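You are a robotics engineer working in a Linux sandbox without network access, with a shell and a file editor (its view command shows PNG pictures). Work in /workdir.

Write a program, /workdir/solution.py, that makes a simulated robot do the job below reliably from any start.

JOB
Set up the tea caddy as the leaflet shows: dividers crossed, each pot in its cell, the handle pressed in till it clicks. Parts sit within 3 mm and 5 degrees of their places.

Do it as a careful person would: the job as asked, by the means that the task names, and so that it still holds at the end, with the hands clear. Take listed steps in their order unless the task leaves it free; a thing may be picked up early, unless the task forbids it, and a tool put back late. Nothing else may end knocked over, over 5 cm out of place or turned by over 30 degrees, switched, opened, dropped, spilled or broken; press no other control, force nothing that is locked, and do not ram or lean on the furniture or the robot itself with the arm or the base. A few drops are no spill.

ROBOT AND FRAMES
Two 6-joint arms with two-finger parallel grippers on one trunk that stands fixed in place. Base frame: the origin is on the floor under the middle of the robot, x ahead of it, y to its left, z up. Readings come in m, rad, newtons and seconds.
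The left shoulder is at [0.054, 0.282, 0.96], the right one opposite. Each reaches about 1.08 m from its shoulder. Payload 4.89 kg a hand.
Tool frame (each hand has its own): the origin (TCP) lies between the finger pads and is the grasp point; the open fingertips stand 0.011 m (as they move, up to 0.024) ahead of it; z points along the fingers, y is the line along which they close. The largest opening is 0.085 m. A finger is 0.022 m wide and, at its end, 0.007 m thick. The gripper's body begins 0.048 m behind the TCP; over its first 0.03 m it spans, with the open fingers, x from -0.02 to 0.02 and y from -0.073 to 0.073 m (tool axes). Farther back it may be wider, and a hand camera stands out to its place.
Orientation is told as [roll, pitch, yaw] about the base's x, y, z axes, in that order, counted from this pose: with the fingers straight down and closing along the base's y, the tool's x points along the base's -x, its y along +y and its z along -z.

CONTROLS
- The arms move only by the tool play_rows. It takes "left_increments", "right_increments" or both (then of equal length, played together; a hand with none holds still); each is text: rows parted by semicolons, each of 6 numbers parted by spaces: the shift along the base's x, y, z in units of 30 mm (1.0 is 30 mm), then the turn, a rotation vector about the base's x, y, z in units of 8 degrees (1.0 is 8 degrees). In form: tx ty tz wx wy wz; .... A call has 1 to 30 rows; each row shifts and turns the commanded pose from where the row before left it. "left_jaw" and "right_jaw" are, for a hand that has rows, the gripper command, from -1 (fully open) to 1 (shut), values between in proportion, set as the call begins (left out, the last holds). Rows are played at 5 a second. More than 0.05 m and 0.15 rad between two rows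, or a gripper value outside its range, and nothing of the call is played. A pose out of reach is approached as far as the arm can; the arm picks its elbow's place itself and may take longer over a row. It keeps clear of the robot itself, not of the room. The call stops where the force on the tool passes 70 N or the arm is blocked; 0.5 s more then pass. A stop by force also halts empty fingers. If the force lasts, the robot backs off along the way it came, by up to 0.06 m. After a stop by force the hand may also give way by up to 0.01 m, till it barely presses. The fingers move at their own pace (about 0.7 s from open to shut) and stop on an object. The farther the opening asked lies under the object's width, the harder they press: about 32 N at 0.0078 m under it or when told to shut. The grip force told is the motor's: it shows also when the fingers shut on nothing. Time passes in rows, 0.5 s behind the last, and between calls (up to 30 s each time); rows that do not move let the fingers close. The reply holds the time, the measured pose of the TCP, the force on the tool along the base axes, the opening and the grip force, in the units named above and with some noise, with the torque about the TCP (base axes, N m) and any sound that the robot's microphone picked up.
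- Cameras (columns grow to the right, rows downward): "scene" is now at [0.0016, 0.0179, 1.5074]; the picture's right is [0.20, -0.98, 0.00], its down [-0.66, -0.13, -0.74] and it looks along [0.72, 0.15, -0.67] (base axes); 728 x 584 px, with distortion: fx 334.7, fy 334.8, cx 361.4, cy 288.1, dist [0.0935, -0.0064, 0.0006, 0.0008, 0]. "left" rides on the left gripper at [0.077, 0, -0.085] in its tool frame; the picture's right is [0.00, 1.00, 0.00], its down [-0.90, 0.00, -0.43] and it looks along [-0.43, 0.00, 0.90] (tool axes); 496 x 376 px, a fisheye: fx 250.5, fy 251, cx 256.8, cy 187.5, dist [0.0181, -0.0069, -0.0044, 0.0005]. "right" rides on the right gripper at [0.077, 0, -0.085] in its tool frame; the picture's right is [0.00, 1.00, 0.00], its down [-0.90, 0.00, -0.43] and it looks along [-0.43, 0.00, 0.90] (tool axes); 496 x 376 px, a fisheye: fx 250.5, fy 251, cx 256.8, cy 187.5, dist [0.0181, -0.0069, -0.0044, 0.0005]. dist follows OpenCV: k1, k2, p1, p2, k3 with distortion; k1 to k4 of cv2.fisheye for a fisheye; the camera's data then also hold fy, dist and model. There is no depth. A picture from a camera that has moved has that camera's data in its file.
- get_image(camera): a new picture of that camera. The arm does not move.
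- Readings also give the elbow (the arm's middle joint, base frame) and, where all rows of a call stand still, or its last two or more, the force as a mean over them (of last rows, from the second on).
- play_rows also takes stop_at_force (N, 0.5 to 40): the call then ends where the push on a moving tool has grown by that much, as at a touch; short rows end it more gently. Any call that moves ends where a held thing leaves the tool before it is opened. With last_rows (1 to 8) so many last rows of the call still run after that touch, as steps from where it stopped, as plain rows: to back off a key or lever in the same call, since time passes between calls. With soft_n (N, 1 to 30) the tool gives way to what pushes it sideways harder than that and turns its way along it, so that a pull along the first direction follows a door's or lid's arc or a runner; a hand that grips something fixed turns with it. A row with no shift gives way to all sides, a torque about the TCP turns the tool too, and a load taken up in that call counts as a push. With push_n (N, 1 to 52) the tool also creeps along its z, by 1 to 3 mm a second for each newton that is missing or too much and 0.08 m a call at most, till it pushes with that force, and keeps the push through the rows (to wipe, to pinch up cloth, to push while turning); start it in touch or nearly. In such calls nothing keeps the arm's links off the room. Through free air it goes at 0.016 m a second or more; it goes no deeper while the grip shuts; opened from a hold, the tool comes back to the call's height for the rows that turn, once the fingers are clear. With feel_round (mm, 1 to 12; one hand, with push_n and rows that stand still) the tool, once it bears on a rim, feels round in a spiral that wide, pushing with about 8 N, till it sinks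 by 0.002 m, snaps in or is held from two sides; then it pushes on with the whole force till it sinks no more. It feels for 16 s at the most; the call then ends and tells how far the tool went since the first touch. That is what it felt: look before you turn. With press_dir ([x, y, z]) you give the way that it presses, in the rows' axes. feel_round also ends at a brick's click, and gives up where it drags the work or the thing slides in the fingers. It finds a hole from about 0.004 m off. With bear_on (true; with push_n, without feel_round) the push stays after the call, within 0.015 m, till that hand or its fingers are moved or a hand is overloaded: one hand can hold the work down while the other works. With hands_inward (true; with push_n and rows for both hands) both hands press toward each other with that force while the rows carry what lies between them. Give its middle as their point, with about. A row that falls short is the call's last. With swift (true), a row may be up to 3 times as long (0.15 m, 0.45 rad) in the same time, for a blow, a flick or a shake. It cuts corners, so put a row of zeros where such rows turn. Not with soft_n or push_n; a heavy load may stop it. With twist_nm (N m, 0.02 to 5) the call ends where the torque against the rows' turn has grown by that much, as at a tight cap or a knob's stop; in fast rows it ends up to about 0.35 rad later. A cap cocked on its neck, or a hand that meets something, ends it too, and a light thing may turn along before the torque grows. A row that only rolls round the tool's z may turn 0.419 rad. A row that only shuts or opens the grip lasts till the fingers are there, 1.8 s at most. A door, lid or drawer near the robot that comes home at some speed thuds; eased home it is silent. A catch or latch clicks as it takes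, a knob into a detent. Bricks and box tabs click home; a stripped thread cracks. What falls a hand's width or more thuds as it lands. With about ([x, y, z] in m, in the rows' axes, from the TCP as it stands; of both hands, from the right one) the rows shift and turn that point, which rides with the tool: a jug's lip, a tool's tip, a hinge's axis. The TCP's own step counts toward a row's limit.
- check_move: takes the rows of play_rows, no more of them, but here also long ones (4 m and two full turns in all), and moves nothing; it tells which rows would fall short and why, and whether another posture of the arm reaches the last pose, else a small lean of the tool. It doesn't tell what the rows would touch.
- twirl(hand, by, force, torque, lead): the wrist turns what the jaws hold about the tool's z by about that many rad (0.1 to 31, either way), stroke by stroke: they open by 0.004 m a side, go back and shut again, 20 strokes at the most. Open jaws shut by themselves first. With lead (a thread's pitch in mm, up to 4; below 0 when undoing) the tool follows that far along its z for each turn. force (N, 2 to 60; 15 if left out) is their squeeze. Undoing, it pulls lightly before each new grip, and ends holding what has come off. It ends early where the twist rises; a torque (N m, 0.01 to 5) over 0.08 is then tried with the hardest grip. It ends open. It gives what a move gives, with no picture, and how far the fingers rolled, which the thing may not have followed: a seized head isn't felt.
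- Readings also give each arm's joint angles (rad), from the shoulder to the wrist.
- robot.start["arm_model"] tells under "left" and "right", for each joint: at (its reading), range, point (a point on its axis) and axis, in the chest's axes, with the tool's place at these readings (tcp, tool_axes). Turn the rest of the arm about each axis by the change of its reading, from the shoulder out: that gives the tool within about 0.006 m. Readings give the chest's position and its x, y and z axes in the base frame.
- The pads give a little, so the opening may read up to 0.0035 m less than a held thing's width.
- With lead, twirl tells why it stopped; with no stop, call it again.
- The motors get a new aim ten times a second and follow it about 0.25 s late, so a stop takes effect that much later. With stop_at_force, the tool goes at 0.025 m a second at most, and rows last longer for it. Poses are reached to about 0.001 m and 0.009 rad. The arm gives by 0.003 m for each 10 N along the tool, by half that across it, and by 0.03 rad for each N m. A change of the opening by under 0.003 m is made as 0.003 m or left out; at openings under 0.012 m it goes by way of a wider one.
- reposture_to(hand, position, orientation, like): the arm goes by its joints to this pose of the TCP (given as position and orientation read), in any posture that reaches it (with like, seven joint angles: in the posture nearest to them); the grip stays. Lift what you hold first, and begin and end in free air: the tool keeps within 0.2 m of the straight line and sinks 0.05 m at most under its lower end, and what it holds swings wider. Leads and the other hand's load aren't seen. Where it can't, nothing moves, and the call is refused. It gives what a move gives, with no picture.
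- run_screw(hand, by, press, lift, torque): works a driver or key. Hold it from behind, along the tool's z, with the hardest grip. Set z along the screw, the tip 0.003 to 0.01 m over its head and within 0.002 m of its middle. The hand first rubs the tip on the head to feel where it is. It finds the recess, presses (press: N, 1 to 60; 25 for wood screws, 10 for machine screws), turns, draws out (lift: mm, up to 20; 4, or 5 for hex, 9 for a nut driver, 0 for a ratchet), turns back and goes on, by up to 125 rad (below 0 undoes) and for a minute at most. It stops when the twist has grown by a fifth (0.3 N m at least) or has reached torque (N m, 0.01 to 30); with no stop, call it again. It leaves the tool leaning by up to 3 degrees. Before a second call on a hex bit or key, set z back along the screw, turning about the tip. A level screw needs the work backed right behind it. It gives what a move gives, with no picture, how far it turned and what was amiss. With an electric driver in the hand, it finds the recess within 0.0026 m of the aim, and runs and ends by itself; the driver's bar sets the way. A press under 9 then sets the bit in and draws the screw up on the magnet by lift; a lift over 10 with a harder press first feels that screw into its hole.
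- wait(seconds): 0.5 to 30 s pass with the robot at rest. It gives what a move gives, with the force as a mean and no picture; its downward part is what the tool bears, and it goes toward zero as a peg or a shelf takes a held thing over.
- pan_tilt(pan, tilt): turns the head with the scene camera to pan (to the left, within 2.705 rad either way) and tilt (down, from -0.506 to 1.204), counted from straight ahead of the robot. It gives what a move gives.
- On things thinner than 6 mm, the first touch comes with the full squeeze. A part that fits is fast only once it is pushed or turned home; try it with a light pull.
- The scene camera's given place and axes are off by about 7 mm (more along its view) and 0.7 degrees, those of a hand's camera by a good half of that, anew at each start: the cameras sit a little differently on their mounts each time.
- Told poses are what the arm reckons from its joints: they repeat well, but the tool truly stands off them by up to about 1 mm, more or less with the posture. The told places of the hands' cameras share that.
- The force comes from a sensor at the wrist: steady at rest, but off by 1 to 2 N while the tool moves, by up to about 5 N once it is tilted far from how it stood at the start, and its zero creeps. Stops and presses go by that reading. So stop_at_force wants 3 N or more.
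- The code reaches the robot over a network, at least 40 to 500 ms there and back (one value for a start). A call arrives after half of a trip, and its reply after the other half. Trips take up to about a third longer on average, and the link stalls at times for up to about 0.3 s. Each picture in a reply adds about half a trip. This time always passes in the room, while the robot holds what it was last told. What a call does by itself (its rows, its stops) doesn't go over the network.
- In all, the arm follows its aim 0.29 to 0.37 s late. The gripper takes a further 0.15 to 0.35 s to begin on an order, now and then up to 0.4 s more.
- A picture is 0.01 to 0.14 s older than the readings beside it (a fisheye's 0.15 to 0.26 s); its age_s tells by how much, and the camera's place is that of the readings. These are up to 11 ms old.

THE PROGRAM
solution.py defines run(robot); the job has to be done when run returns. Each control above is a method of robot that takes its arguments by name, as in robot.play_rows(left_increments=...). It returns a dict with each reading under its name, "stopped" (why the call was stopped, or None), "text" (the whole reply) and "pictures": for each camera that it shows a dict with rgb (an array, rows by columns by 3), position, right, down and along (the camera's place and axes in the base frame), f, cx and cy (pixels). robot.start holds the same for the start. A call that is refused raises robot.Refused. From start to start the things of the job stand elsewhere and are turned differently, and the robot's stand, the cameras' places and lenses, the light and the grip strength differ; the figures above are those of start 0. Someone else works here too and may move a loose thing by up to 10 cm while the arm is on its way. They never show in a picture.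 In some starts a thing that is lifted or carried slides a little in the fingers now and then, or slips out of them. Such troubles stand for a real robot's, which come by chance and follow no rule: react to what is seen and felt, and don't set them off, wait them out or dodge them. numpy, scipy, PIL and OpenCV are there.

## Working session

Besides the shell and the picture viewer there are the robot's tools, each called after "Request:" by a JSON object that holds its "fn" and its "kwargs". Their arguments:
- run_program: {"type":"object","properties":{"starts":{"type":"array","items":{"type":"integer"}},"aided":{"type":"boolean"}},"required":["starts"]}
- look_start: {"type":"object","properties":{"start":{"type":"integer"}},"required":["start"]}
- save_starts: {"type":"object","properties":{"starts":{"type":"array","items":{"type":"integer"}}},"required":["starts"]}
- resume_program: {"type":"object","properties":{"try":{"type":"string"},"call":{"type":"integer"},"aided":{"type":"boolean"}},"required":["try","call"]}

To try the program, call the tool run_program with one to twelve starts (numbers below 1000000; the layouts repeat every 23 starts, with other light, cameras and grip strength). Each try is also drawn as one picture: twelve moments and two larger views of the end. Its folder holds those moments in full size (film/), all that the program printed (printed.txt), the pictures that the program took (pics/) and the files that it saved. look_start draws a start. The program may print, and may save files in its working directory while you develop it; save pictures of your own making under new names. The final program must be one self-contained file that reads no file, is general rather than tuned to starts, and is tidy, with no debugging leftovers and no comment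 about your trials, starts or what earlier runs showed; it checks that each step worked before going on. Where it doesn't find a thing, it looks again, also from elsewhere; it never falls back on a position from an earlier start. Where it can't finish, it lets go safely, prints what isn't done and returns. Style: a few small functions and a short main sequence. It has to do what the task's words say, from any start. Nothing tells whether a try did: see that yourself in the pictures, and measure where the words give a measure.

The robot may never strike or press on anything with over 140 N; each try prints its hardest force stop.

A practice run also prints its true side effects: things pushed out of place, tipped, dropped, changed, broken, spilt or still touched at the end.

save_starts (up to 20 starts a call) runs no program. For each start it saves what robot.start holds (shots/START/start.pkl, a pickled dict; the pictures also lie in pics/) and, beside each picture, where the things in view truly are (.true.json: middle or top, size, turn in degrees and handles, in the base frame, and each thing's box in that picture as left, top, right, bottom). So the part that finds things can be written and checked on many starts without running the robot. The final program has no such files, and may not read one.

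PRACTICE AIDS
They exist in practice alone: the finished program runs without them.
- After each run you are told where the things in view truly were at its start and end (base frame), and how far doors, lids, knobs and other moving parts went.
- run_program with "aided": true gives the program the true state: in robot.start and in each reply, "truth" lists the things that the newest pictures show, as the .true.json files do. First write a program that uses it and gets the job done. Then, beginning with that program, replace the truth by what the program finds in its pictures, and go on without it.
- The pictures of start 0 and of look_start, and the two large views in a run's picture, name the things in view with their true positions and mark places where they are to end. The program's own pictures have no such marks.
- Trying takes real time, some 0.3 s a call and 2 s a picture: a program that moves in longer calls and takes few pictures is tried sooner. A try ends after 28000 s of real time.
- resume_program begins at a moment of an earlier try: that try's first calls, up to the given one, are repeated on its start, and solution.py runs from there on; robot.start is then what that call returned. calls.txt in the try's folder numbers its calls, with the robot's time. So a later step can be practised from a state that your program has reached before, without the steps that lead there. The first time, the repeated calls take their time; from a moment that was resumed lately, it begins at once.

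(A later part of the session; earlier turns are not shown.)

```bash
cd /workdir; ls; ls src src_016 dev; wc -l src/* src_016/*; cat build.sh
```

```text
build.sh
dev
pics
runs
shots
solution.py
src
src_008
src_016
start0
view
dev:
brief.sh
caddy.par
col.py
core.py
data.py
dimfit.py
f1.py
f2.py
f3.py
f4.py
lib0.py
lib1.py
load.py
mont.py
q1.py
q2.py
q3.py
q4.py
r1.py
rack.par
replay.py
summ.py
summ2.py
t1.py
t2.py
t3.py
t4.py
v1.py
vis0.py

src:
a_geometry.py
b_vision.py
c_arm.py
d_scene.py
e_plan.py
f_job.py
z_debug.py

src_016:
a_geometry.py
b_vision.py
c_arm.py
d_scene.py
e_plan.py
f_job.py
z_debug.py
   312 src/a_geometry.py
   360 src/b_vision.py
   102 src/c_arm.py
   189 src/d_scene.py
   234 src/e_plan.py
    96 src/f_job.py
   151 src/z_debug.py
   288 src_016/a_geometry.py
   263 src_016/b_vision.py
    93 src_016/c_arm.py
   171 src_016/d_scene.py
   132 src_016/e_plan.py
   156 src_016/f_job.py
   151 src_016/z_debug.py
  2698 total
#!/bin/bash
# build.sh [final]
cd /workdir
if [ "$1" = final ]; then cat src/[a-y]_*.py | grep -v '# dbg$' > solution.py; else cat src/[a-z]_*.py > solution.py; fi
python -m py_compile solution.py && wc -l solution.py; rm -rf __pycache__
```

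```bash
cd /workdir; cat src/a_geometry.py src/b_vision.py
```

```text
"""Sets up the tea caddy as its leaflet shows: dividers, pots, handle.

Every thing is a small solid model whose outline is fitted to the edges in the hand
cameras' pictures. Poses are 4 x 4 matrices; lengths are in m unless they carry MM.
"""
import collections
import functools
import itertools

import cv2
import numpy as np
from numpy.linalg import inv, norm
from scipy import ndimage
from scipy.spatial import Delaunay
from scipy.spatial.transform import Rotation

MM = 0.001
DEG = np.pi / 180
TABLE_HEIGHT = 0.74
UP, DOWN = np.array([0.0, 0.0, 1.0]), np.diag([-1.0, 1.0, -1.0, 1.0])


class Stuck(Exception):
    """A step that could not be done."""


class Mishap(Exception):
    """A step that went wrong and can be tried again."""


# ---------------------------------------------------------------- poses and shapes

def frame(x=0.0, y=0.0, z=0.0, roll=0.0, pitch=0.0, yaw=0.0):
    pose = np.eye(4)
    pose[:3, :3] = Rotation.from_euler("xyz", [roll, pitch, yaw]).as_matrix()
    pose[:3, 3] = x, y, z
    return pose


def apply(pose, points):
    return np.asarray(points) @ pose[:3, :3].T + pose[:3, 3]


def shifted(pose, shift, turn):
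    """A pose after a shift and a turn (a rotation vector), both in the base's axes."""
    result = frame(*pose[:3, 3] + shift)
    result[:3, :3] = Rotation.from_rotvec(turn).as_matrix() @ pose[:3, :3]
    return result


def raised(pose, by):
    return frame(z=by) @ pose


def heading(pose):
    return np.arctan2(pose[1, 0], pose[0, 0])


def level(pose):
    return frame(*pose[:3, 3], yaw=heading(pose))


def tilt(pose):
    return np.arccos(np.clip(pose[2, 2], -1, 1))


def turn_between(a, b):
    return Rotation.from_matrix(b[:3, :3] @ a[:3, :3].T).as_rotvec()


def wrap(angle):
    return (angle + np.pi) % (2 * np.pi) - np.pi


def unit(vectors):
    return vectors / (norm(vectors, axis=-1, keepdims=True) + 1e-12)


def cost_of(option):
    return option[0]


def grid(radius, step):
    """Level offsets that cover a square."""
    ticks = np.arange(-round(radius / step), round(radius / step) + 1) * step
    return np.array([(x, y, 0.0) for x in ticks for y in ticks])


def box(x0, x1, y0, y1, z0, z1, mirror=""):
    """A box given in mm, with its mirror images in x and y if asked."""
    boxes = [np.array([[x0, y0, z0], [x1, y1, z1]]) * MM]
    for axis in mirror:
        flip = np.where(np.arange(3) == "xy".index(axis), -1, 1)
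        boxes += [np.sort(b * flip, axis=0) for b in boxes]
    return boxes


class Blocks:
    """A shape made of boxes, alike after each of its `turns` about z. Its `core` shows its colour."""

    def __init__(self, boxes, core=None, turns=(0.0, np.pi), step=2.5 * MM):
        self.boxes, self.turns = np.array(boxes), turns
        self.middle = (self.boxes.min((0, 1)) + self.boxes.max((0, 1))) / 2
        low, high = np.swapaxes(core or boxes, 0, 1)
        self.core = np.vstack([low + share * (high - low) for share in (0.2, 0.4, 0.6, 0.8)])
        points, tangents = [], []
        for (start, end), axis in itertools.product(self.boxes, range(3)):
            along, a, b = np.roll(np.eye(3), -axis, axis=0)
            size = end - start
            count = max(1, int(size[axis] / step))
            line = start + np.outer((np.arange(count) + 0.5) / count, along * size)
            edges = np.vstack([line + (i * a + j * b) * size for i in (0, 1) for j in (0, 1)])
            filled = sum(self.distance(edges + 0.2 * MM * (i * a + j * b)) < 0
                         for i in (-1, 1) for j in (-1, 1))
            points.append(edges[filled % 2 == 1])
            tangents.append(np.tile(along, (len(points[-1]), 1)))
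        self.points, self.tangents = np.vstack(points), np.vstack(tangents)

    def distance(self, points):
        beyond = np.maximum(self.boxes[:, 0] - points[:, None], points[:, None] - self.boxes[:, 1])
        return (norm(np.maximum(beyond, 0), axis=2) + np.minimum(beyond.max(2), 0)).min(1)

    def hides(self, eye, points):
        rays = (points - eye + 1e-9)[:, None]
        a, b = (self.boxes[:, 0] + 1e-5 - eye) / rays, (self.boxes[:, 1] - 1e-5 - eye) / rays
        enter, leave = np.minimum(a, b).max(2), np.maximum(a, b).min(2)
        return ((enter < leave) & (leave > 0) & (enter < 1 - MM / norm(rays, axis=2))).any(1)

    def outline(self, eye, stride=1):
        seen = ~self.hides(eye, self.points[::stride])
        return self.points[::stride][seen], self.tangents[::stride][seen]


class Pot:
    """A round body with a narrower cap."""
    DRUMS = np.array([[24.7, 2, 48], [18.7, 58, 73.6]]) * MM
    SOLIDS = np.array([[24.3, 2, 47.6], [21.0, 47, 52], [18.3, 52, 73.2]]) * MM
    turns, middle = np.arange(24) * 15 * DEG, 37 * MM * UP

    def __init__(self):
        around = np.arange(60) * 6 * DEG
        ring = np.column_stack([np.cos(around), np.sin(around), np.zeros(60)])
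        self.points = np.vstack([ring * r + [0, 0, z] for r, *ends in self.DRUMS for z in ends])
        self.tangents = np.tile(np.cross([0, 0, 1], ring), (4, 1))
        self.core = np.vstack([ring[::10] * r * MM + [0, 0, z * MM]
                               for r, z in ((6, 72), (14, 72), (14, 62), (21, 50))])

    def distance(self, points):
        radial, z = norm(points[:, :2], axis=1)[:, None], points[:, 2:]
        radius, low, high = self.SOLIDS.T
        return np.maximum(radial - radius, np.maximum(low - z, z - high)).min(1) - 0.7 * MM

    def hides(self, eye, points):
        rays = points - eye + 1e-9
        radius, low, high = self.SOLIDS.T
        flat = (rays[:, :2] ** 2).sum(1)[:, None]
        nearest = -(rays[:, :2] @ eye[:2])[:, None] / flat
        half = np.sqrt(np.maximum(nearest ** 2 - (eye[:2] @ eye[:2] - radius ** 2) / flat, 0))
        a, b = (low - eye[2]) / rays[:, 2:], (high - eye[2]) / rays[:, 2:]
        enter = np.maximum(nearest - half, np.minimum(a, b))
        leave = np.minimum(nearest + half, np.maximum(a, b))
        return ((enter < leave) & (leave > 0) & (enter < 1)).any(1)

    def outline(self, eye, stride=1):
        points, tangents = [self.points], [self.tangents]
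        for (radius, low, high), side in itertools.product(self.DRUMS, (-1, 1)):
            at = np.arctan2(eye[1], eye[0]) + side * np.arccos(min(1, radius / norm(eye[:2])))
            points.append([(radius * np.cos(at), radius * np.sin(at), z)
                           for z in np.arange(low + 2 * MM, high, 2.5 * MM)])
            tangents.append(np.tile([0.0, 0.0, 1.0], (len(points[-1]), 1)))
        points, tangents = np.vstack(points)[::stride], np.vstack(tangents)[::stride]
        seen = ~self.hides(eye, points)
        return points[seen], tangents[seen]


def fingertip(opening):
    """How far the fingertips stand ahead of the TCP at this opening."""
    return np.sqrt(0.0575 ** 2 - (opening / 2 - 0.0057) ** 2) - 0.0332


@functools.lru_cache(maxsize=None)
def gripper(opening_mm):
    """Fingers, linkages, palm and camera in the tool frame."""
    half, tip = opening_mm / 2, fingertip(opening_mm * MM) / MM
    swing = 0.8 * (1 - opening_mm / 85)
    knuckle = (30.6 + 31.7 * np.cos(swing - 0.12), -83.1 + 31.7 * np.sin(swing - 0.12))
    boxes = (box(-11, 11, half, half + 7, tip - 38, tip, "y")
             + box(-8, 8, half + 7, half + 13, tip - 45, tip - 6, "y")
             + box(-10, 10, half + 7, half + 25, tip - 56, tip - 38, "y")
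             + box(-18, 18, -32, 32, -80, -49) + box(-36, 36, -38, 38, -290, -78)
             + box(-54, -30, -20, 20, -100, -60) + box(68, 102, -15, 15, -115, -84))
    for depth, start, end in ((14, (half + 25.5, tip - 51), knuckle),
                              (19.5, (half + 7.5, tip - 44.5), (13.2, -77))):
        for y, z in np.linspace(start, end, 6):
            boxes += box(-depth, depth, y - 6, y + 6, z - 6, z + 6, "y")
    return Blocks(boxes, step=10 * MM)


# ---------------------------------------------------------------- the kit and the leaflet
# Each shape has x along its length and z up from its foot.

CADDY = Blocks(box(-94, 94, -64.5, 64.5, 0, 10.3) + box(-94, 94, 60.5, 64.5, 10.3, 52, "y")
               + box(90, 94, -60.5, 60.5, 10.3, 52, "x") + box(32.8, 90, 56.5, 60.5, 10.3, 52, "xy")
               + box(-26.2, 26.2, 56.5, 60.5, 10.3, 52, "y") + box(86, 90, 3.3, 56.5, 10.3, 52, "xy")
               + box(102, 104.2, -13.5, 13.5, 14, 46, "x") + box(94, 102, 11.2, 13.5, 14, 46, "xy"))
RIM = box(0, 90, 59, 62, 49, 51, "xy") + box(88.5, 91.5, -60, 60, 49, 51, "x")
SHORT = Blocks(box(-59.5, 59.5, -2.5, 2.5, 0, 21) + box(3.3, 59.5, -2.5, 2.5, 21, 42, "x"), step=1.2 * MM)
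LONG = Blocks(box(-89, 89, -2.5, 2.5, 21, 42) + box(-26.2, 26.2, -2.5, 2.5, 0, 21)
              + box(32.8, 89, -2.5, 2.5, 0, 21, "x"), step=1.2 * MM)
HANDLE = Blocks(box(95, 101, -10, 10, 0, 112, "x") + box(-95, 95, -8.85, 8.85, 98.7, 109.6), step=2 * MM)
RACK = Blocks(box(-108, 108, -70, 70, 0, 8)
              + [b + [0, y * MM, 0] for y, length, gap in ((-59, 40, 3.7), (-24, 40, 3.7), (11, 50, 3.7), (51, 106, 11.2))
                 for b in box(-length, length, gap, gap + 4.5, 8, 19.5, "y")], turns=(0.0,))
POT = Pot()

# How a standing shape is gripped from above: its width there, the opening to take it, the
# fingertips' height on it, how deep it goes into the caddy, and the places to grip along it.
Handling = collections.namedtuple("Handling", "width opening tips depth places")
HANDLING = {shape: Handling(*np.array(sizes) * MM, np.array(places) * MM) for shape, sizes, places in (
    (SHORT, (5, 18, 18, 42), (0, 20, -20)),
    (LONG, (5, 18, 18, 42), (0, 55, -55)),
    (HANDLE, (18, 36, 88, 28.5), (0, 30, -30)),
    (POT, (37.4, 58, 58, 42), (0,)))}

# How a fallen shape can be pinched, the surest way first: the axis along which the fingers close,
# the width there, the places in x (either side) and z, and how far the fingertips go past them (mm).
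PINCHES = {
    SHORT: (("y", 5, (20, 48), (10, 32), (12, 4)), ("z", 42, (16, 44), (21,), (2, -1))),
    LONG: (("y", 5, (0, 50, 77), (10, 32), (12, 4)), ("z", 42, (0, 48, 72), (21,), (2, -1))),
    HANDLE: (("y", 18, (0, 45, 75), (104,), (14, 4)), ("z", 11, (0, 40, 70), (104,), (8, 3)),
             ("x", 6, (98,), (20, 55, 80), (8, 3))),
    POT: (("y", 49.4, (0,), (14, 32), (14, 5)), ("y", 37.4, (0,), (66,), (12, 5)), ("z", 73.6, (0,), (37,), (8, -8))),
}

# Colours against the table's: log of red / green, of blue / green and of brightness; then their spreads.
COLOURS = {
    "oak": ((0.16, -0.42, -0.5), (0.1, 0.2, 0.7)),
    "beech": ((0.3, -0.35, -0.7), (0.12, 0.2, 0.7)),
    "walnut": ((0.28, -0.2, -1.5), (0.17, 0.22, 0.7)),
    "red": ((0.95, -0.05, -0.85), (0.35, 0.25, 0.7)),
    "white": ((-0.04, 0.1, -0.05), (0.08, 0.12, 0.5)),
    "green": ((-0.7, -0.45, -0.8), (0.25, 0.2, 0.7)),
    "yellow": ((0.17, -1.25, -0.4), (0.12, 0.5, 0.7)),
    "black": ((-0.04, 0.12, -1.45), (0.12, 0.17, 0.55)),
    "blue": ((-0.52, 0.62, -0.65), (0.25, 0.25, 0.7)),
}


class Thing:
    """A shape with its pose. It moves with its `carrier`: the rack, the caddy, an arm or none.

    `home` is its place in the caddy, `slot` its place in the rack, and `seat` the place that it
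    is meant to have on its carrier. Until it has been found, it counts as far below the floor.
    """

    def __init__(self, name, shape, colour, home=None, slot=None):
        self.name, self.shape, self.colour, self.home, self.slot = name, shape, colour, home, slot
        self.carrier, self.seat, self.local = None, None, frame(z=-9)

    @property
    def pose(self):
        return self.carrier.pose @ self.local if self.carrier else self.local

    @pose.setter
    def pose(self, pose):
        self.local = inv(self.carrier.pose) @ pose if self.carrier else pose

    @property
    def middle(self):
        return apply(self.pose, self.shape.middle)

    @property
    def stands(self):
        """Whether it stands upright on the table."""
        return tilt(self.pose) < 3 * DEG and abs(self.pose[2, 3] - TABLE_HEIGHT) < 5 * MM

    def ride(self, carrier):
        pose, self.carrier = self.pose, carrier
        self.pose = pose

    @property
    def points(self):
        return apply(self.pose, self.shape.points[::1 + len(self.shape.points) // 250])

    def hides(self, eye, points):
        into = inv(self.pose)
        return self.shape.hides(apply(into, eye), apply(into, points))

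    def distance(self, points):
        return self.shape.distance(apply(inv(self.pose), points))


def leaflet():
    """The parts in the leaflet's order. The caddy's lettered front faces its -y."""
    def home(x, y, z=10, yaw=0.0):
        return frame(x * MM, y * MM, z * MM, yaw=yaw)

    def slot(y):
        return frame(0, y * MM, 8 * MM)

    return [
        Thing("first short divider", SHORT, "walnut", home(-29.5, 0, yaw=90 * DEG), slot(-59)),
        Thing("second short divider", SHORT, "walnut", home(29.5, 0, yaw=90 * DEG), slot(-24)),
        Thing("long divider", LONG, "walnut", home(0, 0), slot(11)),
        Thing("cardamom pot", POT, "green", home(59, 29.5)),
        Thing("sugar pot", POT, "white", home(0, 29.5)),
        Thing("tea pot", POT, "red", home(-59, 29.5)),
        Thing("milk powder pot", POT, "blue", home(59, -29.5)),
        Thing("coffee pot", POT, "black", home(0, -29.5)),
        Thing("ginger pot", POT, "yellow", home(-59, -29.5)),
        Thing("handle", HANDLE, "walnut", home(0, 0, 17.5), slot(51)),
    ]


# ---------------------------------------------------------------- pictures

GRID = 5 * MM
MOUNT_SLACK = (4 * MM,) * 3 + (0.007,) * 3
RESTING = (0.01, 0.01, 0.3 * MM, 0.0002, 0.0002, 0.1)
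ROUGHLY = (0.01, 0.01, 4 * MM, 0.01, 0.01, 0.1)
LOOSELY = (0.01, 0.01, 0.01, 0.1, 0.1, 0.1)


class View:
    """A picture with its camera. `arm` is the arm that carries the camera, if any."""

    def __init__(self, picture, arm=None):
        self.picture, self.arm = picture, arm
        self.rgb = picture["rgb"].astype(np.float32)
        self.told = np.eye(4)
        axes = np.column_stack([picture[key] for key in ("right", "down", "along")])
        self.told[:3, :3], self.told[:3, 3] = Rotation.from_matrix(axes).as_matrix(), picture["position"]
        self.opening = arm.opening if arm else None
        self.free = self.unblocked()

    @property
    def camera(self):
        return self.told @ self.arm.correction if self.arm else self.told

    @property
    def eye(self):
        return self.camera[:3, 3]

    @property
    def tool(self):
        return self.told @ inv(self.arm.mount)

    def lens(self, points):
        """Pixels of points that are given in the camera's frame."""
        x, y, z = np.moveaxis(points, -1, 0)
        k = self.picture["dist"]
        if self.picture["model"] == "fisheye":
            radius = np.hypot(x, y) + 1e-9
            angle = np.minimum(np.arctan2(radius, z), 1.6)
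            gain = angle * np.polyval([k[3], k[2], k[1], k[0], 1], angle ** 2) / radius
            u, v = x * gain, y * gain
        else:
            x, y = (np.clip(a / np.maximum(z, MM), -2, 2) for a in (x, y))
< truncated lines 359-414 >
...)
        return np.exp(-0.5 * (((self.tones - middle) / spread) ** 2).sum(2) ** 1.5 / 4)

    def edges(self):
        """From 0 to 1: how clearly an edge crosses each of eight directions at each pixel."""
        smooth = cv2.GaussianBlur(self.rgb, (0, 0), 1.0)
        down, right = np.gradient(smooth, axis=(0, 1)) / (norm(smooth, axis=2, keepdims=True) + 40)
        contrasts = np.dstack([norm(np.cos(a) * right + np.sin(a) * down, axis=2)
                               for a in np.arange(8, dtype=np.float32) * np.float32(np.pi / 8)])
        aligned = contrasts / (contrasts.max(2, keepdims=True) + 1e-6)
        return np.minimum(contrasts / 0.04, 1) * aligned ** 6

    def normals(self, points, tangents):
        """Pixels of outline points, the outline's normals there, and the normals' direction numbers."""
        pixels = self.pixels(points)
        normals = unit(self.pixels(points + tangents * MM) - pixels)[..., ::-1] * [1, -1]
        return pixels, normals, np.rint(np.arctan2(normals[..., 1], normals[..., 0]) * 8 / np.pi).astype(int) % 8

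    def nearest_edges(self, pixels, normals, reach):
        """Offset (px) and weight of the best edge within reach along each normal."""
        steps = np.arange(-reach - 1.5, reach + 1.6, 0.5)
        profile = 0
        for aside in (-1.5, 0, 1.5):
            at = (pixels + aside * normals[:, ::-1] * [1, -1])[:, None] + steps[:, None] * normals[:, None]
            profile += cv2.remap(self.rgb, at.astype(np.float32), None, cv2.INTER_CUBIC) / 3
        slope = norm(profile[:, 3:] - profile[:, :-3], axis=2)
        contrast = (slope / (norm(profile[:, 3:] + profile[:, :-3], axis=2) / 2 + 40))[:, 1:-1]
        offsets = steps[1:-4] + 0.75
        before, here, after = slope[:, :-2], slope[:, 1:-1], slope[:, 2:]
        peaks = np.where((here >= before) & (here > after) & (contrast > 0.03), np.minimum(contrast, 0.2), 0)
        best = np.arange(len(pixels)), (peaks * np.exp(-(offsets / reach) ** 2)).argmax(1)
        fine = 0.25 * (before - after) / np.minimum(before - 2 * here + after, -1e-6)
        return (offsets + fine.clip(-0.5, 0.5))[best], peaks[best] / 0.2


def visible_outline(view, shape, pose, others, most=2000):
    """The shape's outline points in plain view: in the shape's frame, then as in View.normals."""
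    points, tangents = shape.outline(apply(inv(pose), view.eye), 1 + len(shape.points) // most)
    placed, tangents = apply(pose, points), tangents @ pose[:3, :3].T
    seen = norm(np.cross(unit(placed - view.eye), tangents), axis=1) > 0.2
    if others is not None:
        seen &= view.shows(placed, others)
    return (points[seen], *view.normals(placed[seen], tangents[seen]))


def fit(views, shape, start, slack, others=(), reaches=(6, 3, 1.5, 1.5), axes=np.eye(4), guesses=None):
    """The pose near `start` that lays the shape's outline on the edges in the views.

    `slack` is how far it may be off, as shifts and turns about `axes`. With `guesses`, the pose
    as each view alone has it, the camera's place on its gripper is corrected too.
    """
    pivot = axes.copy()
    pivot[:3, 3] = apply(start, shape.middle)
    stiffness = 1 / np.r_[slack, MOUNT_SLACK if guesses else [1e-9] * 6] ** 2
    arm, state, pose = views[0].arm, np.zeros(12), start
    correction = arm.correction if guesses else None
    for stage, reach in enumerate(reaches):
        matches = []
        for view, guess in zip(views, guesses if guesses and not stage else itertools.repeat(pose)):
            points, pixels, normals, _ = visible_outline(view, shape, guess, others)
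            if len(points):
                offsets, weights = view.nearest_edges(pixels, normals, reach if guess is pose else 1.5)
                matches.append((view, points, pixels + offsets[:, None] * normals, normals, weights))
        for _ in range(4):
            hessian, gradient = np.diag(stiffness), stiffness * state
            for view, points, targets, normals, weights in matches:
                seen = apply(inv(view.camera) @ pose, points)
                pixels = view.lens(seen)
                misses = ((pixels - targets) * normals).sum(1)
                pull = np.column_stack([((view.lens(seen + d) - pixels) * normals).sum(1) / 1e-5
                                        for d in np.eye(3) * 1e-5])
                turned = pull @ (inv(view.camera) @ pivot)[:3, :3]
                levers = apply(inv(pivot) @ pose, points) - state[:3]
                jacobian = np.hstack([turned, np.cross(levers, turned), -pull, -np.cross(seen, pull)])
                trust = 2 * weights / (1 + (misses / (0.3 * reach)) ** 2)
                hessian = hessian + jacobian.T @ (jacobian * trust[:, None])
                gradient = gradient + jacobian.T @ (misses * trust)
            state -= np.linalg.solve(hessian, gradient)
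            pose = pivot @ frame(*state[:6]) @ inv(pivot) @ start
            if guesses:
                arm.correction = correction @ frame(*state[6:])
    return pose


def share_in_view(view, thing, others):
    """The share of a thing's outline on the camera's side that nothing else hides."""
    seen, whole = (len(visible_outline(view, thing.shape, thing.pose, hiding, 400)[0]) for hiding in (others, None))
    return seen / max(1, whole)


def agreement(view, thing, others=()):
    """From 0 to 1: how well the view bears out that the thing is at its pose."""
    points, pixels, normals, directions = visible_outline(view, thing.shape, thing.pose, others)
    core = apply(thing.pose, thing.shape.core)
    core = core[view.shows(core, others)]
    if len(points) < 30 or len(core) < 2 or share_in_view(view, thing, others) < 0.2:
        return 0.0
    offsets, weights = view.nearest_edges(pixels, normals, 2.5)
    met = (weights > 0) * np.exp(-(offsets / 1.2) ** 2) * np.minimum(2 * view.sample(view.edges, pixels, directions), 1)
    colour = view.sample(view.likeness(thing.colour), view.pixels(core)).mean()
    return met.sum() / (len(met) + 10) * min(1.0, colour / 0.6)


def colour_scores(view, thing, centre, radius, stances):
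    """How well the colour suits each stance at each point of a grid around `centre`."""
    likeness = view.likeness(thing.colour) * view.free
    margin, size = 26, 2 * round(radius / GRID) + 1
    ground = centre + grid(radius + margin * GRID, GRID)

    @functools.cache
    def layer(height):
        return view.sample(likeness, view.pixels(ground + [0, 0, height * GRID])).reshape(size + 2 * margin, -1)

    core = thing.shape.core[::1 + len(thing.shape.core) // 32]
    return np.array([np.mean([layer(k)[i:i + size, j:j + size] for i, j, k in cells], axis=0)
                     for cells in (np.rint(apply(s, core) / GRID).astype(int) + [margin, margin, 0] for s in stances)])


def candidates(view, thing, centre, radius, stances, count=5):
    """The likeliest rough poses of a thing that stands in one of `stances` around `centre`."""
    tiles = 2 * round(radius / (9 * GRID)) + 1
    colours = colour_scores(view, thing, centre, (9 * tiles - 1) / 2 * GRID, stances)
    colours = colours.reshape(-1, tiles, 9, tiles, 9).swapaxes(2, 3).reshape(-1, 81)
    spread = int(np.clip(0.003 * view.picture["f"] / norm(view.eye - centre), 1, 6))
    edges = cv2.dilate(view.edges, np.ones((2 * spread + 1,) * 2, np.uint8))
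    edges[~view.free] = 0.4
    places = list(itertools.product(stances, centre + 9 * grid(tiles // 2 * GRID, GRID)))
    shifts, found, best = grid(4 * GRID, GRID), [], colours.max(1)
    for index in np.argsort(-best)[:min(300, (best > max(0.3, min(0.6, 0.75 * best.max()))).sum())]:
        pose = frame(*places[index][1]) @ places[index][0]
        points, _, _, directions = visible_outline(view, thing.shape, pose, None, most=200)
        shape = view.sample(edges, view.pixels(apply(pose, points) + shifts[:, None]), directions)
        scores = shape.mean(1) * np.minimum(colours[index] / 0.7, 1)
        found.append((scores.max(), frame(*shifts[scores.argmax()]) @ pose))
    return [pose for _, pose in sorted(found, key=cost_of)[-count:]]


def upright(thing, span=np.pi):
    """Stances of a standing thing, turned by up to `span` from its known heading."""
    steps = int(min(span, np.pi / len(thing.shape.turns)) / (5.9 * DEG)) * (thing.shape is not POT)
    return [frame(yaw=heading(thing.pose) + step * 6 * DEG) for step in range(-steps, steps + 1)]


def search(view, thing, centre, radius, stances, others):
    """The agreement and pose of the best match for a thing in one view; its known pose is favoured."""
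    known, matches = thing.pose, []
    slack = ROUGHLY if view.arm and not view.arm.calibrated else RESTING
    resting = frame(*known[:2, 3], TABLE_HEIGHT, yaw=heading(known))
    for guess in [resting] + candidates(view, thing, centre, radius, stances):
        thing.pose = fit([view], thing.shape, guess, slack, others)
        matches.append((agreement(view, thing, others) - 0.04 * (guess is not resting), thing.pose))
    thing.pose = known
    return max(matches, key=cost_of)


def clues(view, thing, others):
    """A view's edges, spread out, and its likeness to a thing's colour; dimmed where others explain them."""
    known, likeness = np.zeros(view.edges.shape, np.uint8), view.likeness(thing.colour)
    for other in others:
        _, pixels, _, directions = visible_outline(view, other.shape, other.pose, [o for o in others if o is not other])
        for turn in (-1, 0, 1):
            known[(*np.rint(pixels).astype(int).T[::-1], (directions + turn) % 8)] = 1
        if other.colour == thing.colour:
            likeness[view.covered(other.shape.boxes, other.pose)] *= 0.5
    edges = view.edges * (1 - np.float32(0.7) * cv2.dilate(known, np.ones((4, 4), np.uint8)))
    edges = sum(cv2.dilate(edges, np.ones((size, size), np.uint8)) for size in (1, 3, 7, 13)) / 4
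    edges[~view.free], likeness[~view.free] = 0.3, 0.4
    return edges, likeness


@functools.cache
def outlines(shape):
    """Many bearings, and for each the shape's outline from there: points about its middle, and tangents."""
    bearings = unit(np.random.default_rng(0).normal(size=(400, 3)))
    seen = [np.array(shape.outline(shape.middle + 0.3 * bearing)) for bearing in bearings]
    seen = np.array([outline[:, np.linspace(0, outline.shape[1] - 1, 56).astype(int)] for outline in seen])
    seen[:, 0] -= shape.middle
    return bearings, seen


def rate(view, edges, likeness, shape, turns, middles):
    """A quick stand-in for the agreement, for many poses at once."""
    bearings, seen = outlines(shape)
    turning, middles = turns.as_matrix().swapaxes(1, 2), middles[:, None]
    seen = seen[(turns.inv().apply(view.eye - middles[:, 0]) @ bearings.T).argmax(1)] @ turning[:, None]
    pixels, _, directions = view.normals(seen[:, 0] + middles, seen[:, 1])
    colours = view.sample(likeness, view.pixels((shape.core - shape.middle) @ turning + middles))
    sunk = np.clip((TABLE_HEIGHT - (seen[:, 0] + middles)[..., 2].min(1)) / 0.01, 0, 1)
    return view.sample(edges, pixels, directions).mean(1) * np.minimum(colours.mean(1) / 0.7, 1) * (1 - sunk ** 2)


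def scatter(random, shape, centre, radius, count):
    """Random turns and middles of a shape around `centre`. Most of them lie or stand on the table."""
    rolls = random.choice([0, 90, 90, 90], count) * DEG
    askew = random.normal(size=(count, 3)) * random.choice([0.02, 0.2, 1.2], (count, 1))
    turns = Rotation.from_euler("xz", np.c_[rolls, random.uniform(0, 2 * np.pi, count)]) * Rotation.from_rotvec(askew)
    lowest = (turns.as_matrix()[:, 2] @ (shape.points[::10] - shape.middle).T).min(1)
    heights = TABLE_HEIGHT - lowest + random.choice([0, 0, 0, 10, 10, 30, 52, 70], count) * MM
    return turns, np.c_[centre[:2] + random.uniform(-radius, radius, (count, 2)), heights]


def tumbled(views, thing, centre, radius, others):
    """The likeliest rough poses of a thing that lies in any way around `centre`. Random guesses climb."""
    random, shape = np.random.default_rng(1), thing.shape
    evidence = [(view, *clues(view, thing, others)) for view in views]

    def rating(turns, middles):
        return np.hstack([sum(rate(*clue, shape, turns[i:i + 2000], middles[i:i + 2000]) for clue in evidence)
                          for i in range(0, len(turns), 2000)])

    turns, middles = scatter(random, shape, centre, radius, 60000)
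    scores = rating(turns, middles)
    for count, rounds in ((2500, 8), (800, 20), (250, 40), (80, 80)):
        best = np.argsort(-scores)[:count]
        turns, middles, scores = turns[best], middles[best], scores[best]
        for _ in range(rounds):
            steps = random.normal(size=(2, count, 3)) * 0.1 ** random.random((2, count, 1))
            tried = turns * Rotation.from_rotvec(0.3 * steps[0] * (1 if shape is POT else [2, 0.5, 0.5]))
            moved = middles + 0.01 * steps[1]
            new = rating(tried, moved)
            better = new > scores
            turns[better], middles[better], scores[better] = tried[better], moved[better], new[better]
    poses = [shifted(np.eye(4), middles[i], turns[i].as_rotvec()) @ frame(*-shape.middle) for i in np.argsort(-scores)]
    return distinct(poses, lambda pose: np.r_[apply(pose, shape.middle), 0.03 * abs(pose[:3, 2])], 6 * MM)[:6]


def distinct(items, place_of, apart):
    """The items whose places lie apart from those of the items before them."""
    kept = []
    for item in items:
        if all(norm(place_of(item) - place_of(other)) > apart for other in kept):
            kept.append(item)
    return kept


def best_fit(views, thing, guesses, others, slack=LOOSELY):
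    """The agreement and pose of the best fit from these guesses, each also tried upside down."""
    known, matches = thing.pose, []
    flip = frame(*thing.shape.middle, roll=np.pi) @ frame(*-thing.shape.middle)
    for guess, side in itertools.product(guesses, (np.eye(4), flip)):
        thing.pose = fit(views, thing.shape, guess @ side, slack, others)
        scores = sorted(agreement(view, thing, others) for view in views)
        matches.append((np.mean(scores[len(views) // 3:]), thing.pose))
    thing.pose = known
    return max(matches, key=cost_of)


def lettering(view, wall, others):
    """How much the middle of a long wall varies along its length; None if it can't be seen well."""
    face = np.array([[(x, -64.6, z) for x in range(-60, 61)] for z in range(16, 38)]) * MM
    points = apply(wall, face)
    seen = view.shows(points.reshape(-1, 3), others).reshape(points.shape[:2]).all(0)
    if -unit(view.eye - points.mean((0, 1))) @ wall[:3, 1] < 0.22 or seen.sum() < 45:
        return None
    patch = np.log(cv2.remap(view.rgb[..., 0], view.pixels(points).astype(np.float32), None, cv2.INTER_CUBIC) + 10)
    detail = ndimage.gaussian_filter(patch, (2, 1)) - ndimage.gaussian_filter(patch, (2, 6))
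    note('patch', patch, seen)  # dbg
    return np.percentile(np.abs(detail[:, seen]).max(0), 50)
```

```bash
cd /workdir; sed -n 40,105p src/b_vision.py; cat src/c_arm.py
```

```text
        if self.picture["model"] == "fisheye":
            radius = np.hypot(x, y) + 1e-9
            angle = np.minimum(np.arctan2(radius, z), 1.6)
            gain = angle * np.polyval([k[3], k[2], k[1], k[0], 1], angle ** 2) / radius
            u, v = x * gain, y * gain
        else:
            x, y = (np.clip(a / np.maximum(z, MM), -2, 2) for a in (x, y))
            r2 = x * x + y * y
            gain = np.polyval([k[4], k[1], k[0], 1], r2)
            u = x * gain + 2 * k[2] * x * y + k[3] * (r2 + 2 * x * x)
            v = y * gain + 2 * k[3] * x * y + k[2] * (r2 + 2 * y * y)
        return np.stack([u * self.picture["f"] + self.picture["cx"],
                         v * self.picture["fy"] + self.picture["cy"]], -1)

    def pixels(self, points):
        return self.lens(apply(inv(self.camera), points))

    def covered(self, boxes, pose):
        """The pixels that boxes at a pose take up."""
        mask = np.zeros(self.rgb.shape[:2], np.uint8)
        for low, high in boxes:
            corners = np.array(list(itertools.product(*np.linspace(low, high, 3).T)))
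            cv2.fillConvexPoly(mask, cv2.convexHull(self.pixels(apply(pose, corners)).astype(np.int32)), 1)
        return mask > 0

    def unblocked(self):
        """The pixels that show neither the picture's border nor the camera's own gripper."""
        free = np.zeros(self.rgb.shape[:2], np.uint8)
        free[2:-2, 2:-2] = 1
        if self.arm:
            rows, columns = np.indices(free.shape)
            free[np.hypot(columns - self.picture["cx"], rows - self.picture["cy"]) > 1.04 * self.picture["f"]] = 0
            free[self.covered([b for b in gripper(round(self.opening / MM)).boxes if b[1, 0] < 0.06], self.tool)] = 0
        return cv2.erode(free, np.ones((5, 5), np.uint8)) > 0

    def sample(self, image, pixels, *layer):
        columns = np.clip(np.rint(pixels[..., 0]).astype(int), 0, image.shape[1] - 1)
        rows = np.clip(np.rint(pixels[..., 1]).astype(int), 0, image.shape[0] - 1)
        return image[(rows, columns) + layer]

    def shows(self, points, others=()):
        """Which of these points are in plain view."""
        seen = self.sample(self.free, self.pixels(points))
        for other in others:
            seen[seen] = ~other.hides(self.eye, points[seen])
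        return seen

    def tones(self):
        """Each pixel's colour against that of the table, in the terms of COLOURS."""
        logs = np.log(cv2.GaussianBlur(self.rgb, (0, 0), 1.0) + 4)
        tones = np.dstack([logs[..., 0] - logs[..., 1], logs[..., 2] - logs[..., 1], np.log(np.exp(logs).mean(2))])
        some = tones[self.free & (self.rgb.max(2) < 250)][::5]
        table = np.array([0.09, -0.22])
        for radius in (0.16, 0.1):
            pale = some[norm(some[:, :2] - table, axis=1) < radius]
            level = np.percentile(pale[:, 2], 80) if len(pale) > 100 else some[:, 2].max()
            if len(pale) > 100:
                table = np.median(pale[pale[:, 2] > level - 0.15, :2], axis=0)
        return tones - np.float32([*table, level])

    def likeness(self, colour):
        middle, spread = np.float32(COLOURS[colour])
        return np.exp(-0.5 * (((self.tones - middle) / spread) ** 2).sum(2) ** 1.5 / 4)



# ---------------------------------------------------------------- the arms

class Arm:
    """An arm with its gripper and camera. `aim` is the pose that it was last told to take."""

    def __init__(self, robot, hand):
        self.robot, self.hand, self.side = robot, hand, 1 if hand == "left" else -1
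        self.base = np.array([0.06, 0.42 * self.side, 0.96])
        self.read(robot.start)
        self.aim = self.pose
        self.mount = inv(self.pose) @ View(robot.start["pictures"][hand]).told
        self.correction, self.calibrated, self.held_width = np.eye(4), False, np.inf
        self.swing_limit = self.posture(self.pose)[0] if hand == "left" else np.inf
        swing = self.posture(self.pose)[0] - (hand == "right") * 25 * DEG
        self.rest = frame(*self.base[:2], self.pose[2, 3], yaw=swing) @ frame(0.35, -0.1333 * self.side) @ DOWN

    def read(self, reply):
        self.reply = reply
        self.pose = frame(*reply[self.hand + "_position"], *reply[self.hand + "_orientation"]) @ DOWN
        self.opening = reply[self.hand + "_width"]

    def posture(self, pose):
        """The swing of the arm's plane, the arm's stretch, the tool's lean and the tool's yaw."""
        along = pose[:3, 2]
        wrist = pose[:3, 3] - 0.2422 * along - self.base
        swing = np.arctan2(wrist[1], wrist[0]) + self.side * np.arcsin(min(1, 0.1333 / norm(wrist[:2])))
        normal = np.array([-np.sin(swing), np.cos(swing), 0])
        stretch = norm(wrist - 0.0997 * unit(np.cross(along, normal)) + 0.1333 * self.side * normal)
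        lean = unit(np.cross([0, 0, -1], along)) * np.arccos(np.clip(-along[2], -1, 1))
        yaw = heading(Rotation.from_rotvec(-lean).as_matrix() @ (pose @ DOWN)[:3, :3])
        return swing, stretch, lean, swing + wrap(yaw - swing)

    def strain(self, pose):
        """How awkward a pose is; infinite if it is out of reach or swings the arm toward the wall."""
        swing, stretch, lean, yaw = self.posture(pose)
        if stretch > 0.805 or norm(lean) > 52 * DEG or abs(yaw - swing) > 140 * DEG or swing > self.swing_limit:
            return np.inf
        return norm(lean) + 0.15 * (yaw - swing) ** 2 + 12 * max(0, stretch - 0.77)

    def line(self, start, end, step=0.04):
        """The poses of the rows from one pose to another. The wrist never winds past its back."""
        first, last = (np.r_[pose[:3, 3], np.hstack(self.posture(pose)[2:])] for pose in (start, end))
        count = max(norm((last - first)[:3]) / step, (norm((last - first)[3:6]) + abs(last - first)[6]) / 0.13)
        return [shifted(frame(yaw=state[6]) @ DOWN, state[:3], state[3:6])
                for state in np.linspace(first, last, int(count) + 2)[1:]]

    def go(self, *goals, opening=None, step=0.04, still=2, **options):
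        """Moves through these poses, then stands still for some rows. False if it was stopped."""
        poses = [self.aim]
        for goal in goals:
            poses += self.line(poses[-1], goal, step)
        poses += [poses[-1]] * still
        if opening is not None:
            options[self.hand + "_jaw"] = float(np.clip(1 - 2 * opening / 0.085, -1, 1))
        while len(poses) > 1:
            batch, poses = poses[:31], poses[30:]
            rows = (np.r_[(b - a)[:3, 3] / 0.03, turn_between(a, b) / (8 * DEG)] for a, b in itertools.pairwise(batch))
            text = ";".join(" ".join(f"{value:.5f}" for value in row) for row in rows)
            self.read(self.robot.play_rows(**{self.hand + "_increments": text}, **options))
            note('go', self, batch[-1], options)  # dbg
            if self.reply["stopped"] or "out of reach" in self.reply["text"]:
                self.aim = self.pose
                return False
            self.aim = batch[-1]
        share = 1.0 if "push_n" in options else 0.65 if still > 1 else 0.0
        self.aim = shifted(self.aim, share * (self.pose - self.aim)[:3, 3], share * turn_between(self.aim, self.pose))
        return True

    def settle(self, goal, tries):
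        """Takes a pose closely. The arm skips tiny moves, so it comes by way of a larger one."""
        for _ in range(tries):
            if not self.go(raised(goal, 6 * MM) @ frame(yaw=0.03), goal, step=0.025):
                raise Mishap(f"the {self.hand} hand was stopped")
            if norm((self.pose - goal)[:2, 3]) < 0.45 * MM and norm(turn_between(goal, self.pose) * [1, 1, 2]) < 0.006:
                return

    def probe(self, *shifts, force=4, step=2 * MM):
        """Shifts the hand slowly, by one shift after another, until it touches something."""
        goals = [frame(*shift) @ self.aim for shift in np.cumsum(shifts, axis=0)]
        self.go(*goals, step=step, still=1, stop_at_force=force)

    def sink(self, height, **manner):
        self.probe((height - self.pose[2, 3]) * UP, **manner)

    @property
    def holds_on(self):
        return abs(self.opening - self.held_width) < 3 * MM

    def look(self):
        return View(self.robot.get_image(camera=self.hand)["pictures"][self.hand], self)

    def vantage(self, point, distance, twist=0.0, aside=0.0, lean=0.0):
        """A pose in reach that points the hand at `point`, leaning no more than it must."""
        outward = np.arctan2(*(point - self.base)[1::-1])
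        for lean, inward in itertools.product(np.arange(lean, 50 * DEG, 5 * DEG), (0, 0.04, 0.08, 0.12)):
            pose = frame(*point, pitch=-lean, yaw=outward) @ frame(yaw=twist) @ DOWN @ frame(aside, 0, -distance)
            pose[1, 3] -= inward * self.side
            if self.strain(raised(pose, 0.02)) < np.inf:
                return pose
        return None
```

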